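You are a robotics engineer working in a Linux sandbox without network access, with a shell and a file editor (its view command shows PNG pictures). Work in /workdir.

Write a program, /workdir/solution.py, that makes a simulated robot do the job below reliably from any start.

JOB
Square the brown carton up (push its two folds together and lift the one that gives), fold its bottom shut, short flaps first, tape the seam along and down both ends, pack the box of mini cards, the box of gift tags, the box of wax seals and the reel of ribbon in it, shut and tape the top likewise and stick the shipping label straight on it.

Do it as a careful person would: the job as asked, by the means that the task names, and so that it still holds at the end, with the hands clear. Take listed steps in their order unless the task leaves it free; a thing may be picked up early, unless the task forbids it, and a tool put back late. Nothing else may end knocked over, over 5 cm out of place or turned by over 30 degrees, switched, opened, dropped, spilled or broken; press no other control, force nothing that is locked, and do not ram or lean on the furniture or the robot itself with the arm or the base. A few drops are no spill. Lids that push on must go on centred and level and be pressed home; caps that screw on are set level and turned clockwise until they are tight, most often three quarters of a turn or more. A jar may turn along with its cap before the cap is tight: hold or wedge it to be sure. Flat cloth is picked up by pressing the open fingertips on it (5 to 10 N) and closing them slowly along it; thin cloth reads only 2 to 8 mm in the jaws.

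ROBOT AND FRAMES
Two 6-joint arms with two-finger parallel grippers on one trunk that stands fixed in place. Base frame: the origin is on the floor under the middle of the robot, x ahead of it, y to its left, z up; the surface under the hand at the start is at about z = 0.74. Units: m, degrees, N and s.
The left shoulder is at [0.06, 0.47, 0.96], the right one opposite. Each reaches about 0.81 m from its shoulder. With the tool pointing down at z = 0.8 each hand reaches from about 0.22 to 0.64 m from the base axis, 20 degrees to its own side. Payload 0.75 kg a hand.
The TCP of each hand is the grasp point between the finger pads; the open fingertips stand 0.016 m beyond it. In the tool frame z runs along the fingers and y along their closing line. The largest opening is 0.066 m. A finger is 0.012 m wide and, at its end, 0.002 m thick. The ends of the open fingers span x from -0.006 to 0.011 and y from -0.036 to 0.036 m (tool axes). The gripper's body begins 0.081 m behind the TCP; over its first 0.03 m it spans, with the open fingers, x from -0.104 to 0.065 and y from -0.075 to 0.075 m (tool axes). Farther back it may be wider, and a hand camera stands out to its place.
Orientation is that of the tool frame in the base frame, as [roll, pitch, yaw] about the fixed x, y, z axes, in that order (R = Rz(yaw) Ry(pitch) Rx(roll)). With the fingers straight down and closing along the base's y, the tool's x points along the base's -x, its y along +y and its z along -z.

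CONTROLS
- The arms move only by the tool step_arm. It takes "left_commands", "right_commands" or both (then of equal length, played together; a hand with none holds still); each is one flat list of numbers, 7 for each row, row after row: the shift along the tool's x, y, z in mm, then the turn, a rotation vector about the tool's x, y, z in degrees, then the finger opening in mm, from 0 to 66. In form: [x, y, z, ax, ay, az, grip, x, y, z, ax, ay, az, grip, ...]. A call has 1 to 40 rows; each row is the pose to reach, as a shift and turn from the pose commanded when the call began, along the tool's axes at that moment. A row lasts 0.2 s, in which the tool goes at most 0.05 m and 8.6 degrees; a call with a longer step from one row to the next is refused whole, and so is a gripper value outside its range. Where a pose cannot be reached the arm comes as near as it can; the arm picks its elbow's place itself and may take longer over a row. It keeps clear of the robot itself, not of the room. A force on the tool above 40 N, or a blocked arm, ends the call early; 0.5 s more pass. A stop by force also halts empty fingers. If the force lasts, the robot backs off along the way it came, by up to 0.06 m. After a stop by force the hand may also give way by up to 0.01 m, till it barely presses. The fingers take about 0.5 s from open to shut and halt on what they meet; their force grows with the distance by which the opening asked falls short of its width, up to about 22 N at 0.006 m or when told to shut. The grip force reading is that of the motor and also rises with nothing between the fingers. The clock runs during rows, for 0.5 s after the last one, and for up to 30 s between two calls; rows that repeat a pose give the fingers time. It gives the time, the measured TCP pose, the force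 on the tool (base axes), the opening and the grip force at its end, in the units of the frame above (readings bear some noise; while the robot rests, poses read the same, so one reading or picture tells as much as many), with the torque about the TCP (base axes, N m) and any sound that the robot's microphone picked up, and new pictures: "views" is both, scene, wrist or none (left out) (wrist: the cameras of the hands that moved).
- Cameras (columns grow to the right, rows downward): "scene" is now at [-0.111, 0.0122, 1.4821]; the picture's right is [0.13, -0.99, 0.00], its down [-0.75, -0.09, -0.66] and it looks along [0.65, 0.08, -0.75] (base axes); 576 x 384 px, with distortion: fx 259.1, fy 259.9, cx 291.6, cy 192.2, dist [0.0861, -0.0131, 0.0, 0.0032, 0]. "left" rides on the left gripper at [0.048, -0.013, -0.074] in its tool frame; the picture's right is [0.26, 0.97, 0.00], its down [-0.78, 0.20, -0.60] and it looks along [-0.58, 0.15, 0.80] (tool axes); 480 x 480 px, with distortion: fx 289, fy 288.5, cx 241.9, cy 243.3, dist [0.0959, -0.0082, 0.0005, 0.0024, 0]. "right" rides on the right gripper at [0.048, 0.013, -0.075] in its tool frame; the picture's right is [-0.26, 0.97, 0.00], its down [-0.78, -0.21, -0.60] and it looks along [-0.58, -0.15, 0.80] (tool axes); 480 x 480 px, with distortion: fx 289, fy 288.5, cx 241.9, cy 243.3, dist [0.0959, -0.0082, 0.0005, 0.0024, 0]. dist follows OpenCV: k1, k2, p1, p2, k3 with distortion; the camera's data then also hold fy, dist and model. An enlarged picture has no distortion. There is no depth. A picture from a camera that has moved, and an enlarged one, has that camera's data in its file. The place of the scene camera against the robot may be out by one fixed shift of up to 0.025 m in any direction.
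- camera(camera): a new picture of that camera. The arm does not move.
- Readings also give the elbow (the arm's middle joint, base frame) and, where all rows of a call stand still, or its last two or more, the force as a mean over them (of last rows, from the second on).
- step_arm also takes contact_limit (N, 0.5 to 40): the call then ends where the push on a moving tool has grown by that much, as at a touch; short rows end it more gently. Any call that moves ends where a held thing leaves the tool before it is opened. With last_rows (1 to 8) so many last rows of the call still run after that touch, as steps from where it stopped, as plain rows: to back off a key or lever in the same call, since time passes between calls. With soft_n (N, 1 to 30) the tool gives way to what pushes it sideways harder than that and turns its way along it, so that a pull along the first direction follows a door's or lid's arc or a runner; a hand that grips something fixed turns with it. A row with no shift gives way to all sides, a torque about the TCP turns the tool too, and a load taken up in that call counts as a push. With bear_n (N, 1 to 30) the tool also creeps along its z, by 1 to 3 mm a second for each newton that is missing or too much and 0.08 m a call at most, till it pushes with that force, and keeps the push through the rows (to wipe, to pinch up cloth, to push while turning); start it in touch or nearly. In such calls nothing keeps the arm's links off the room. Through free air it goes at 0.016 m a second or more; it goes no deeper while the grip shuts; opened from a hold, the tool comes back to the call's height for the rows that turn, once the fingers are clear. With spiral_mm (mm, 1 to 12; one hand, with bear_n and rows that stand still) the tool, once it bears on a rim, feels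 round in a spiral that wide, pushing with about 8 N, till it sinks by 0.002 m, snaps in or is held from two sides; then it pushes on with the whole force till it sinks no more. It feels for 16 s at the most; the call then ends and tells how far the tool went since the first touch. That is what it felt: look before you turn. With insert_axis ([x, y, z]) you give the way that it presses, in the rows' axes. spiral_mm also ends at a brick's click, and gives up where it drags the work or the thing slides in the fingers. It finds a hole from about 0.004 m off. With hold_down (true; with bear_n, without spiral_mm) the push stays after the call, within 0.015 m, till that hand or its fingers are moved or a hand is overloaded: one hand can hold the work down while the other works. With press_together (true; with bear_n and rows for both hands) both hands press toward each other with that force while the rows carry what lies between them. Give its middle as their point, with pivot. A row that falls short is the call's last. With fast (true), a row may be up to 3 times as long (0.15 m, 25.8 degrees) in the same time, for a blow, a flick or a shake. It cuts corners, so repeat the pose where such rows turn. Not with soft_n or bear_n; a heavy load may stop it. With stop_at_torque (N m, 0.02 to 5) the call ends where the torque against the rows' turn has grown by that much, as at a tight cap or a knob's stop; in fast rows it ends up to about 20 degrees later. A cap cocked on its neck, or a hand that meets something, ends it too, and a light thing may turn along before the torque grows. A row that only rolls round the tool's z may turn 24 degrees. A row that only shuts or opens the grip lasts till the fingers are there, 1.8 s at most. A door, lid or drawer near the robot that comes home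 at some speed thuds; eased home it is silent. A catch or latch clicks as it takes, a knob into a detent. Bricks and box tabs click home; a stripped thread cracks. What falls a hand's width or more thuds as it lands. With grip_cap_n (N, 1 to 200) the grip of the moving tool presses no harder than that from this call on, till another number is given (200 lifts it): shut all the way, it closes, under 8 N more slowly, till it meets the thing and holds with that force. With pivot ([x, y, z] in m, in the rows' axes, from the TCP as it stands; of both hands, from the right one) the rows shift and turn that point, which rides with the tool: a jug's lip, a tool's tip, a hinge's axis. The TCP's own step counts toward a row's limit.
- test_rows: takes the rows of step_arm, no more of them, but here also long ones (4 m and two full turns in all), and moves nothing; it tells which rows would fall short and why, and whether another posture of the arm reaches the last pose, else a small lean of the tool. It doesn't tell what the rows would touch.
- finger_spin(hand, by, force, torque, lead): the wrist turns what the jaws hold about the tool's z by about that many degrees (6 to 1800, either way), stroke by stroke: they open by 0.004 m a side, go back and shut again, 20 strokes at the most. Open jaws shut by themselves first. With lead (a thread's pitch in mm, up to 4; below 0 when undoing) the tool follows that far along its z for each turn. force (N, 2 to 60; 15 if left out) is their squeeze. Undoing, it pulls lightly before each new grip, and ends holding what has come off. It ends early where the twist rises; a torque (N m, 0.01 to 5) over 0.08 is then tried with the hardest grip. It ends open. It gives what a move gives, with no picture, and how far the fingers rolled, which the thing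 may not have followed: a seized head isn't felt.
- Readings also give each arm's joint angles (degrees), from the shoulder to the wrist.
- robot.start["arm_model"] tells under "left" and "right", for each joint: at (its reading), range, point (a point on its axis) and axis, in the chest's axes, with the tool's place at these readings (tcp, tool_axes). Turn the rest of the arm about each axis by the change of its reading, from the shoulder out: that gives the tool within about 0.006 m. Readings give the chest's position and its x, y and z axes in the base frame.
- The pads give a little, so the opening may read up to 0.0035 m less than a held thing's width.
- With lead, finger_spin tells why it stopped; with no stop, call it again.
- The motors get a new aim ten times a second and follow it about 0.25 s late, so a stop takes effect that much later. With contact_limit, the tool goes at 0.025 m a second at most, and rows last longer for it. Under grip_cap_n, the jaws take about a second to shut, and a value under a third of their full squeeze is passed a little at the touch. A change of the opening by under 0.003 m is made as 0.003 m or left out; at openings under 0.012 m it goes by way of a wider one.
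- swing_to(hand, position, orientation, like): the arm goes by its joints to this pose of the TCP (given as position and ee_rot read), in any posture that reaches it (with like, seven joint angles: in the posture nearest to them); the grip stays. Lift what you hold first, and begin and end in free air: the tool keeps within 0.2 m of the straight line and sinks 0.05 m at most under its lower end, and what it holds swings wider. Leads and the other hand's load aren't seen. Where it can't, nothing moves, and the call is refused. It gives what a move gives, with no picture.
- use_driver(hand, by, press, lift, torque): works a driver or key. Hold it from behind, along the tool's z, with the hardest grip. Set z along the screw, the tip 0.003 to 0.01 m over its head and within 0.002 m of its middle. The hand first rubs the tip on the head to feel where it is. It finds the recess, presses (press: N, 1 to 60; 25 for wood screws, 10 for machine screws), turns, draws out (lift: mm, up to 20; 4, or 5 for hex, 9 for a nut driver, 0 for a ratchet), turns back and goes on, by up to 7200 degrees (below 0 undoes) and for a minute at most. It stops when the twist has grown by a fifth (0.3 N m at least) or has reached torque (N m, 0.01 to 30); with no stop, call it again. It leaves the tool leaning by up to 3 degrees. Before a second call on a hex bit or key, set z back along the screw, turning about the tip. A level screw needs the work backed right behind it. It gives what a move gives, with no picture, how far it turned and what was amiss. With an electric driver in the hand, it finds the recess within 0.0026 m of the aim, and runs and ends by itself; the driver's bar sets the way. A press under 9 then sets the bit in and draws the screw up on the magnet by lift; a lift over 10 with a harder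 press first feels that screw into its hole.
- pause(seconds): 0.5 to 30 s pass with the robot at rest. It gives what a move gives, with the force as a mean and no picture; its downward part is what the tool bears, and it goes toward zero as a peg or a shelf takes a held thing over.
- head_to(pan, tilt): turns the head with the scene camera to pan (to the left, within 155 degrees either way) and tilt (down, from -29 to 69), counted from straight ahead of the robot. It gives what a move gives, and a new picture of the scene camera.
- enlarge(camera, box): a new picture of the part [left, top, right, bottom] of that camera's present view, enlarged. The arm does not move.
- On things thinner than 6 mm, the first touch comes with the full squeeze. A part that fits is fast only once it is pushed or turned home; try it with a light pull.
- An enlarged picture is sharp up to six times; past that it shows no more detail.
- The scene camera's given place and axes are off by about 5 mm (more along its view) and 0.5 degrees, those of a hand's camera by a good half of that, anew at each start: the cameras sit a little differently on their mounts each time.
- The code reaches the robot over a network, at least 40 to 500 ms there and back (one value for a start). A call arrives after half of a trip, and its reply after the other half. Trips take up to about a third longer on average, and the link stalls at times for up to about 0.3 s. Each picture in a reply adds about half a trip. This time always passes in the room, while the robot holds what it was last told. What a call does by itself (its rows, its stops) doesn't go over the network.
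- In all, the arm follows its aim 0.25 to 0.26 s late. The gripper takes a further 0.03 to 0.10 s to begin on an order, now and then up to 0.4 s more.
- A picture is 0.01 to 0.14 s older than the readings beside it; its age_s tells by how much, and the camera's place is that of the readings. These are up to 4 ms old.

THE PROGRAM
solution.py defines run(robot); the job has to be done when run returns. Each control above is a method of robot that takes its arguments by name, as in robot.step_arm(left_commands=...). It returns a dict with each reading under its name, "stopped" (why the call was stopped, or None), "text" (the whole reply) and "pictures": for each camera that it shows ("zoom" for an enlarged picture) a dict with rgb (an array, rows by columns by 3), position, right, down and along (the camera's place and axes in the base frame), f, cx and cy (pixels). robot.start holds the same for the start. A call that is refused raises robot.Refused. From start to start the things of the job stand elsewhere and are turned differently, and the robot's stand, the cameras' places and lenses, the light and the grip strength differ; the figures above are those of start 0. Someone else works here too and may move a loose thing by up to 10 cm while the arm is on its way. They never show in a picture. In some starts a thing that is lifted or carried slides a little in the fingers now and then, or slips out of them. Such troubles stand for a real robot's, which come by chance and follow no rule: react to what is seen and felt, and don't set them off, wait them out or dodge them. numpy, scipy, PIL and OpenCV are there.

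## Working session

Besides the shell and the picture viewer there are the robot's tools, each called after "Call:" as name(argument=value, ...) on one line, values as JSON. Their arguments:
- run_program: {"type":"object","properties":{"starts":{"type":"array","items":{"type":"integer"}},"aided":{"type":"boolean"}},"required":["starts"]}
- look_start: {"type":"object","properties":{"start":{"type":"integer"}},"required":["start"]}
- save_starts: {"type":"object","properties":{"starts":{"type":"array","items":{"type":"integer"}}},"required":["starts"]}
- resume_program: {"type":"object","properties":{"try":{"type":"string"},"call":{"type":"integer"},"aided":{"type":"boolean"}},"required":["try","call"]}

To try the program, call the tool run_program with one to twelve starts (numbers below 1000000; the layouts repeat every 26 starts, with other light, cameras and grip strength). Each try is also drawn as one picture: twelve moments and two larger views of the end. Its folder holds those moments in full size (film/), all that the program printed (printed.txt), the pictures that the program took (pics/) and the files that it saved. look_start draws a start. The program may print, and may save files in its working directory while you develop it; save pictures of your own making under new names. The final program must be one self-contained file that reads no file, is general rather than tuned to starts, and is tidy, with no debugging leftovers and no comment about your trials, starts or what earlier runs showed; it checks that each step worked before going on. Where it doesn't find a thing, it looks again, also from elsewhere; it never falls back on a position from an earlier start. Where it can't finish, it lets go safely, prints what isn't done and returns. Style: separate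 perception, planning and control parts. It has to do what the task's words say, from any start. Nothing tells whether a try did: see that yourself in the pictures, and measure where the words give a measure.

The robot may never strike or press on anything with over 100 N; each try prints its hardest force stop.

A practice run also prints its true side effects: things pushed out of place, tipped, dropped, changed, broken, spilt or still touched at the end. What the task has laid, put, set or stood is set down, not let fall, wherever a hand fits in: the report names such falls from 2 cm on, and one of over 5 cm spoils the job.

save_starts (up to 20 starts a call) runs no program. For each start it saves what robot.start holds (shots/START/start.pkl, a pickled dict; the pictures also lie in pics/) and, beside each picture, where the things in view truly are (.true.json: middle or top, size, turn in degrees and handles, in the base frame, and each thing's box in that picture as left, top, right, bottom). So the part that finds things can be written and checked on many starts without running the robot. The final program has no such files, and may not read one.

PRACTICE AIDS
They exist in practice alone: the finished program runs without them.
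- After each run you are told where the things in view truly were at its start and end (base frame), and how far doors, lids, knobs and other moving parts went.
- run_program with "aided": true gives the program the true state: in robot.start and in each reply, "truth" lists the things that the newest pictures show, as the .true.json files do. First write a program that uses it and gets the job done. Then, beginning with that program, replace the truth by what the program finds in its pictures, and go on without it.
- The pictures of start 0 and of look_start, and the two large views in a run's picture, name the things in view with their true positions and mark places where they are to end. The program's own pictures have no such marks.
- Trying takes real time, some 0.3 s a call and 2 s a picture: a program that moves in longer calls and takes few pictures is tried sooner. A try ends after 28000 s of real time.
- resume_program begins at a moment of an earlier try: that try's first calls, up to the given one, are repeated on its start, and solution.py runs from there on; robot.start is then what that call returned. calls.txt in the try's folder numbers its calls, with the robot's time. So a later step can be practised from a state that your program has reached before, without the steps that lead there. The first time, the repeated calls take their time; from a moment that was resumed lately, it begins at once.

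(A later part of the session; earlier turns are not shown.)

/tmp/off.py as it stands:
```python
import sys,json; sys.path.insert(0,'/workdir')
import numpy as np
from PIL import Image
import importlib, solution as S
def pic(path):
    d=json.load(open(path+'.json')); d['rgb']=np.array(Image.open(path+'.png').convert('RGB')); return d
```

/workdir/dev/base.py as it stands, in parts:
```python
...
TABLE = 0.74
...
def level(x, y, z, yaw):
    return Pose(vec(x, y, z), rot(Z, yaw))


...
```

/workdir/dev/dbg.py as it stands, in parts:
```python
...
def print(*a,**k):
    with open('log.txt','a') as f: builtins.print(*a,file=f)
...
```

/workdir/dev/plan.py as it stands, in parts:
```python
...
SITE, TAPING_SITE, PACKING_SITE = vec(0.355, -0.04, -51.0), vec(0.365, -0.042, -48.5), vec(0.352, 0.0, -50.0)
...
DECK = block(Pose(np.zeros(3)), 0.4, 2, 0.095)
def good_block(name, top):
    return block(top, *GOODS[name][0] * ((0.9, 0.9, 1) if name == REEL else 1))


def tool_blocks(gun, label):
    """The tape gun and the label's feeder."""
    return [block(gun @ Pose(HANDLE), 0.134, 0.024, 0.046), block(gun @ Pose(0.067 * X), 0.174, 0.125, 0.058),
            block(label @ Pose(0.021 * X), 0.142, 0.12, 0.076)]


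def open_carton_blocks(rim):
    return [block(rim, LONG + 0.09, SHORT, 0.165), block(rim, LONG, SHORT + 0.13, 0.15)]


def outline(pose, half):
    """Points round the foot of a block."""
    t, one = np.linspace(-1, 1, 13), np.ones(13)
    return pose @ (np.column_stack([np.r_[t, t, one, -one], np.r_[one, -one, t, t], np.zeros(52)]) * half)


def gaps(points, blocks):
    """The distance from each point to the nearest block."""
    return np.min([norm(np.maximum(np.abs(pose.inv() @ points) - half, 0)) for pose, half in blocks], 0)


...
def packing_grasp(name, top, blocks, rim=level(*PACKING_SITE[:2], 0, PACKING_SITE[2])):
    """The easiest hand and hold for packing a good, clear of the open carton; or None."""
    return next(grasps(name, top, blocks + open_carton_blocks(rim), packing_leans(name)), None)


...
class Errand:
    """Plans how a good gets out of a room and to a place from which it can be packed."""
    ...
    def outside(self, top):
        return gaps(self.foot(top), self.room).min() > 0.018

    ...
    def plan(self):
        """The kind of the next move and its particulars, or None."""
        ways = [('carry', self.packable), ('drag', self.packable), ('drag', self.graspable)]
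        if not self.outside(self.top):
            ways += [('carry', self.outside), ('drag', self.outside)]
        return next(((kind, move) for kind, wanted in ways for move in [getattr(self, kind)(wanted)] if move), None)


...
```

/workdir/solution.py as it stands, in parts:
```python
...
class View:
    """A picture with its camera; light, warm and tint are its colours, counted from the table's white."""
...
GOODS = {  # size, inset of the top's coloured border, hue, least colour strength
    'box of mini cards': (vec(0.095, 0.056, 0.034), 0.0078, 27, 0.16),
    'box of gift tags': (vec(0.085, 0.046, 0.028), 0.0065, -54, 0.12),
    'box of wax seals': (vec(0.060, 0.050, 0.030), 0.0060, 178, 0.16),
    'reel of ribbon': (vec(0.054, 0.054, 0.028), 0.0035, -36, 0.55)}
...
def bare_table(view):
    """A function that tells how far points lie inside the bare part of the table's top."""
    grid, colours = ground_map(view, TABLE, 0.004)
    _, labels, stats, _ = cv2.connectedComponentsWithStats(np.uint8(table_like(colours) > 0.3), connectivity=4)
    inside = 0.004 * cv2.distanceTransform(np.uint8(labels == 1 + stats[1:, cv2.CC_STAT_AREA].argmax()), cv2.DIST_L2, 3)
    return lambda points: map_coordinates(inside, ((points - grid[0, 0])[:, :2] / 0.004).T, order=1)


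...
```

View /workdir/runs/104_start123/film.png

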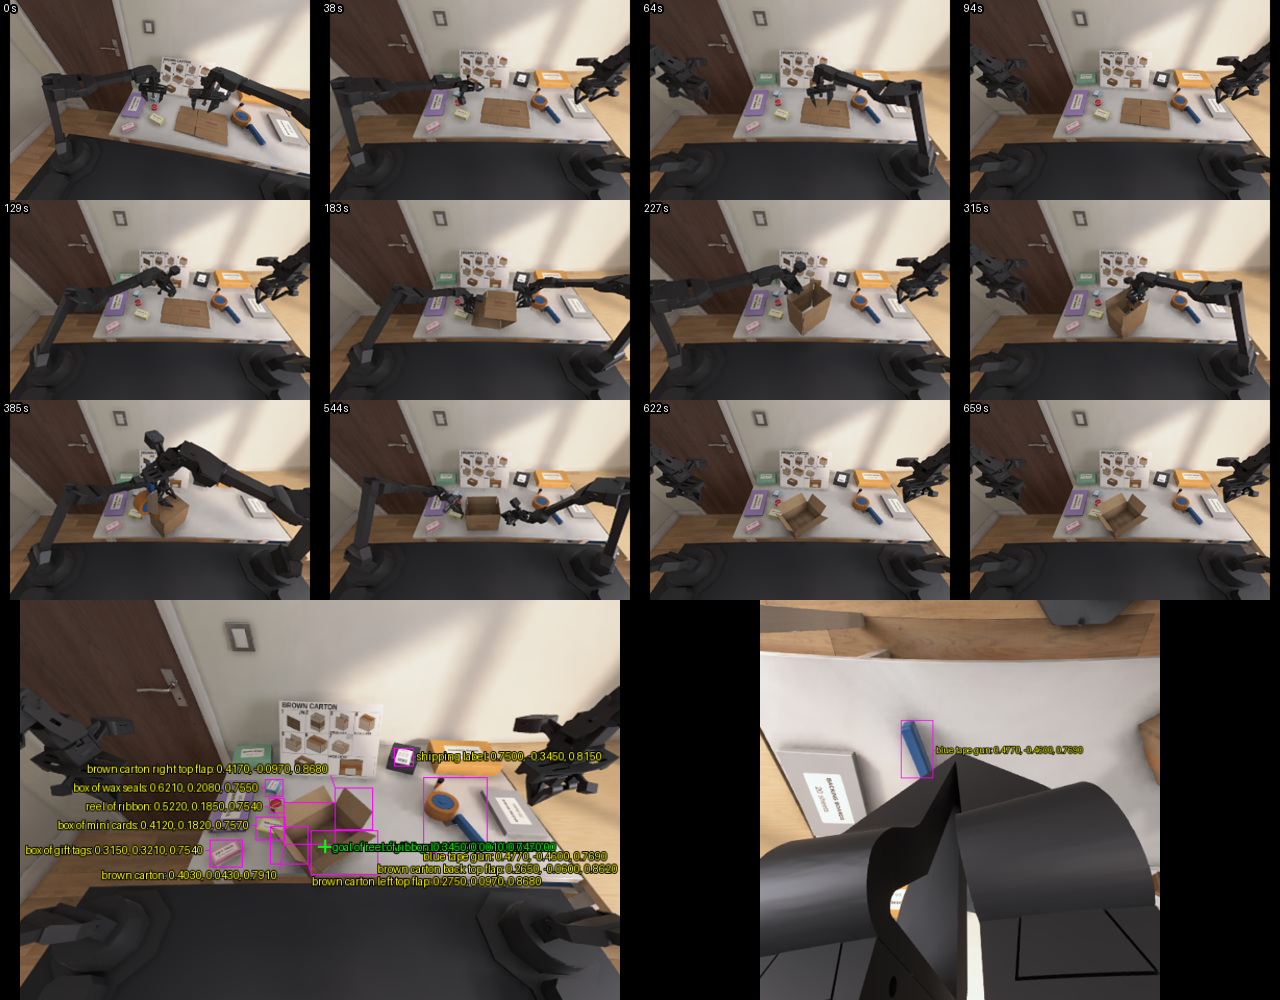

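```bash
cd /workdir && grep -n "SITE" dev/plan.py dev/shapes.py dev/base.py | head -5; sed -n '/^def pressing/,/^def /p' dev/plan.py; sed -n '/^def moving_over/,/^def turning/p' dev/plan.py; cat > /tmp/t3.py <<'E'
exec(open('/tmp/off.py').read())
import time
from solution import *
d='/workdir/runs/104_start123/pics/'
import glob
sc=sorted(glob.glob(d+'*_scene.png'))[-1]; v=View(pic(sc[:-4])); bare=bare_table(v)
G=list(GOODS); pos=[(0.412,0.182,-106),(0.315,0.321,-54),(0.621,0.208,-16),(0.522,0.185,0)]
goods={n:level(x,y,TABLE+GOODS[n][0][2],a) for n,(x,y,a) in zip(G,pos)}
tools=tool_blocks(level(0.477,-0.46,0.769,15),level(0.75,-0.345,0.815,-22))
obst=lambda n:[DECK]+tools+[good_block(o,t) for o,t in goods.items() if o!=n]
n=G[0]
for rim in (level(0.345,0.001,0.84,-54),level(*PACKING_SITE[:2],0.84,PACKING_SITE[2]),level(0.345,-0.06,0.84,-50)):
    c=open_carton_blocks(rim)
    print(rim.p,'grasp',packing_grasp(n,goods[n],obst(n),rim),'gap',gaps(outline(*good_block(n,goods[n])),c).min())
    t=time.time(); e=Errand(n,goods[n],obst(n)+c,c,bare); p=e.plan(); print(len(e.holds),e.outside(goods[n]),p and p[0],time.time()-t)
E
python3 /tmp/t3.py; grep -h " grip " runs/09[69]_start*/log.txt | tr -d '[]' | awk '$4>36{print $5,$6}' | python3 -c "
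import sys,numpy as np
a=np.loadtxt(sys.stdin)*1000; print(len(a)); print(np.percentile(a,[0,2,10,50,90,98,100],axis=0).round(1)); print(np.sort(a[:,0])[:12].round(),np.sort(a[:,1])[-12:].round())"
```

```text
dev/plan.py:35:SITE, TAPING_SITE, PACKING_SITE = vec(0.355, -0.04, -51.0), vec(0.365, -0.042, -48.5), vec(0.352, 0.0, -50.0)
dev/plan.py:36:TURNING_SITE = vec(0.37, -0.005, -88.0)
dev/plan.py:306:def packing_grasp(name, top, blocks, rim=level(*PACKING_SITE[:2], 0, PACKING_SITE[2])):
dev/plan.py:394:            block(level(*TURNING_SITE[:2], 0, 0), 0.22, 0.24, 0.1),
dev/plan.py:445:    sites = [TAPING_SITE + vec(-0.1 * shift, shift, 0) for shift in np.linspace(0, 0.125, 6)]
def pressing(side, points):
    """The shut fingertips along these points, as steep as reach allows; or None."""
    for pitch in range(77, 34, -3):
        R = pointing(pitch, toward(side, points[0]))
        way = [tip_at(point - TIP_HALF * R[:, 0], R) for point in points]
        if max(norm(reach_of(side, pose)) for pose in way) < 0.575:
            return way
    return None


class Errand:
    """Plans how a good gets out of a room and to a place from which it can be packed."""

    def __init__(self, name, top, blocks, room, bare):
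        self.name, self.top, self.blocks, self.room, self.bare = name, top, blocks, room, bare
        self.holds = list(grasps(name, top, blocks, range(2, 45, 6)))

    def foot(self, top):
        return outline(*good_block(self.name, top))

    def outside(self, top):
        return gaps(self.foot(top), self.room).min() > 0.018

    def packable(self, top):
        return self.outside(top) and packing_grasp(self.name, top, [b for b in self.blocks if b[1][2] > 0.02]) is not None

    def graspable(self, top):
        return not self.holds and next(grasps(self.name, top, self.blocks, range(2, 27, 6)), None) is not None

    def carry(self, wanted):
        """A hand, its hold and its pose for setting the good down on a wanted place; or None."""
        if not self.holds:
            return None
        spots = []
        for x, y, turn in itertools.product(np.arange(0.25, 0.61, 0.015), np.arange(-0.3, 0.5, 0.015), range(-90, 90, 30)):
            spot = level(x, y, self.top.p[2], turn)
            if self.bare(self.foot(spot)).min() > 0.008 and self.outside(spot):
                near = gaps(self.foot(spot), self.blocks).min()
                spots += [(0.5 * ramp(near, 0.035, 0.012) + norm(spot.p[:2] - (0.28, 0.42)), spot)] * int(near > 0.012)
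        for _, spot in sorted(spots, key=lambda spot: spot[0])[:400]:
            ends = [(side, hold, spot.turned(Z, turn) @ grasp(*hold)) for side, hold in self.holds[:24] for turn in (0, 180)]
            end = next(((side, hold, pose) for side, hold, pose in ends
                        if norm(reach_of(side, pose)) < 0.58 and abs(solve(side, pose)[5]) < 110
                        and clearance(pose, self.blocks) > 0.005 and at_ease(side, pose)), None)
            if end and wanted(spot):
                return end
        return None

    def drag(self, wanted):
        """A hand and its way for dragging the good by its top to a wanted place; or None."""
        for length, azimuth, side in itertools.product((0.04, 0.07, 0.1, 0.14, 0.19), range(0, 360, 15), SIDES):
            tops = [self.top.shifted(d * heading(azimuth)) for d in np.linspace(0, length, 6)]
            way = pressing(side, [top.p for top in tops]) if cos(azimuth - toward(side, self.top.p)) < 0.3 else None
            if way and min(gaps(self.foot(top), self.blocks).min() for top in tops[1:]) > 0.005 and tops[-1].p[0] < 0.63 \
                    and self.bare(tops[-1].p[None]) + (length < 0.1) > 0.02 and min(clearance(pose, self.blocks) for pose in way) > -0.01 \
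                    and wanted(tops[-1]) and wanted(tops[-2]):
                return side, way
        return None

    def plan(self):
        """The kind of the next move and its particulars, or None."""
        ways = [('carry', self.packable), ('drag', self.packable), ('drag', self.graspable)]
        if not self.outside(self.top):
            ways += [('carry', self.outside), ('drag', self.outside)]
        return next(((kind, move) for kind, wanted in ways for move in [getattr(self, kind)(wanted)] if move), None)


def front_of(place):
def moving_over(rim, flaps, site):
    """The hands' ways that take the standing carton to a site: by its short walls if they reach, or else by its long ones."""
    def ways(turn, span, flaps, aslant, roll):
        start, end = (pose.turned(Z, turn).shifted(-0.028 * Z) for pose in (rim, level(*site[:2], rim.p[2], site[2])))
        axles = start, start.shifted(0.014 * Z), end.shifted(0.014 * Z), end.shifted(0.002 * Z)
        return wall_ways(dict.fromkeys(SIDES, [(axle, 33, aslant, roll) for axle in axles]), span, flaps)
    return ways(0, LONG, flaps[1::2], 36, 14) or ways(-90, SHORT, flaps[::2], -36, -14)


def turning_over(rim):
[0.345 0.001 0.84 ] grasp None gap 0.0
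7 False None 8.90483045578003
[0.352 0.    0.84 ] grasp None gap 0.0
7 False None 9.2108895778656
[ 0.345 -0.06   0.84 ] grasp ('left', (180, -4, 0)) gap 0.03575645653219057
22 True carry 2.095266580581665
98
[[-99.4 -13.5]
 [-98.5 -13. ]
 [-96.  -12. ]
 [-91.   -9.8]
 [-84.8  -8.1]
 [-83.2  -6.6]
 [-82.9  -4.2]]
[-99. -99. -98. -98. -97. -97. -97. -97. -97. -96. -96. -96.] [-8. -8. -8. -8. -8. -7. -7. -7. -7. -7. -6. -4.]
```

```bash
cd /workdir; ls; ls dev; wc -l dev/*.py solution.py
```

```text
__pycache__
dev
exp
old
out
pics
runs
shots
solution.py
start0
base.py
camera.py
clear.py
crop.py
dbg.py
dry.py
ed.py
eyes.py
far.py
final.py
find.py
geo.py
gunrep.py
job.py
layouts.pkl
lg.sh
maps.py
mk.sh
mm.py
montage.py
motion.py
plan.py
shapes.py
tidy_test.py
tips.py
tools.py
undef.py
walls.py
world.py
   197 dev/base.py
    68 dev/camera.py
    48 dev/clear.py
    10 dev/crop.py
   152 dev/dbg.py
    54 dev/dry.py
     8 dev/ed.py
    26 dev/eyes.py
     8 dev/far.py
    22 dev/final.py
   273 dev/find.py
    72 dev/geo.py
    23 dev/gunrep.py
   702 dev/job.py
    19 dev/maps.py
    24 dev/mm.py
    15 dev/montage.py
   170 dev/motion.py
   461 dev/plan.py
   108 dev/shapes.py
    48 dev/tidy_test.py
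    12 dev/tips.py
    45 dev/tools.py
    16 dev/undef.py
    10 dev/walls.py
   127 dev/world.py
  2125 solution.py
  4843 total
```

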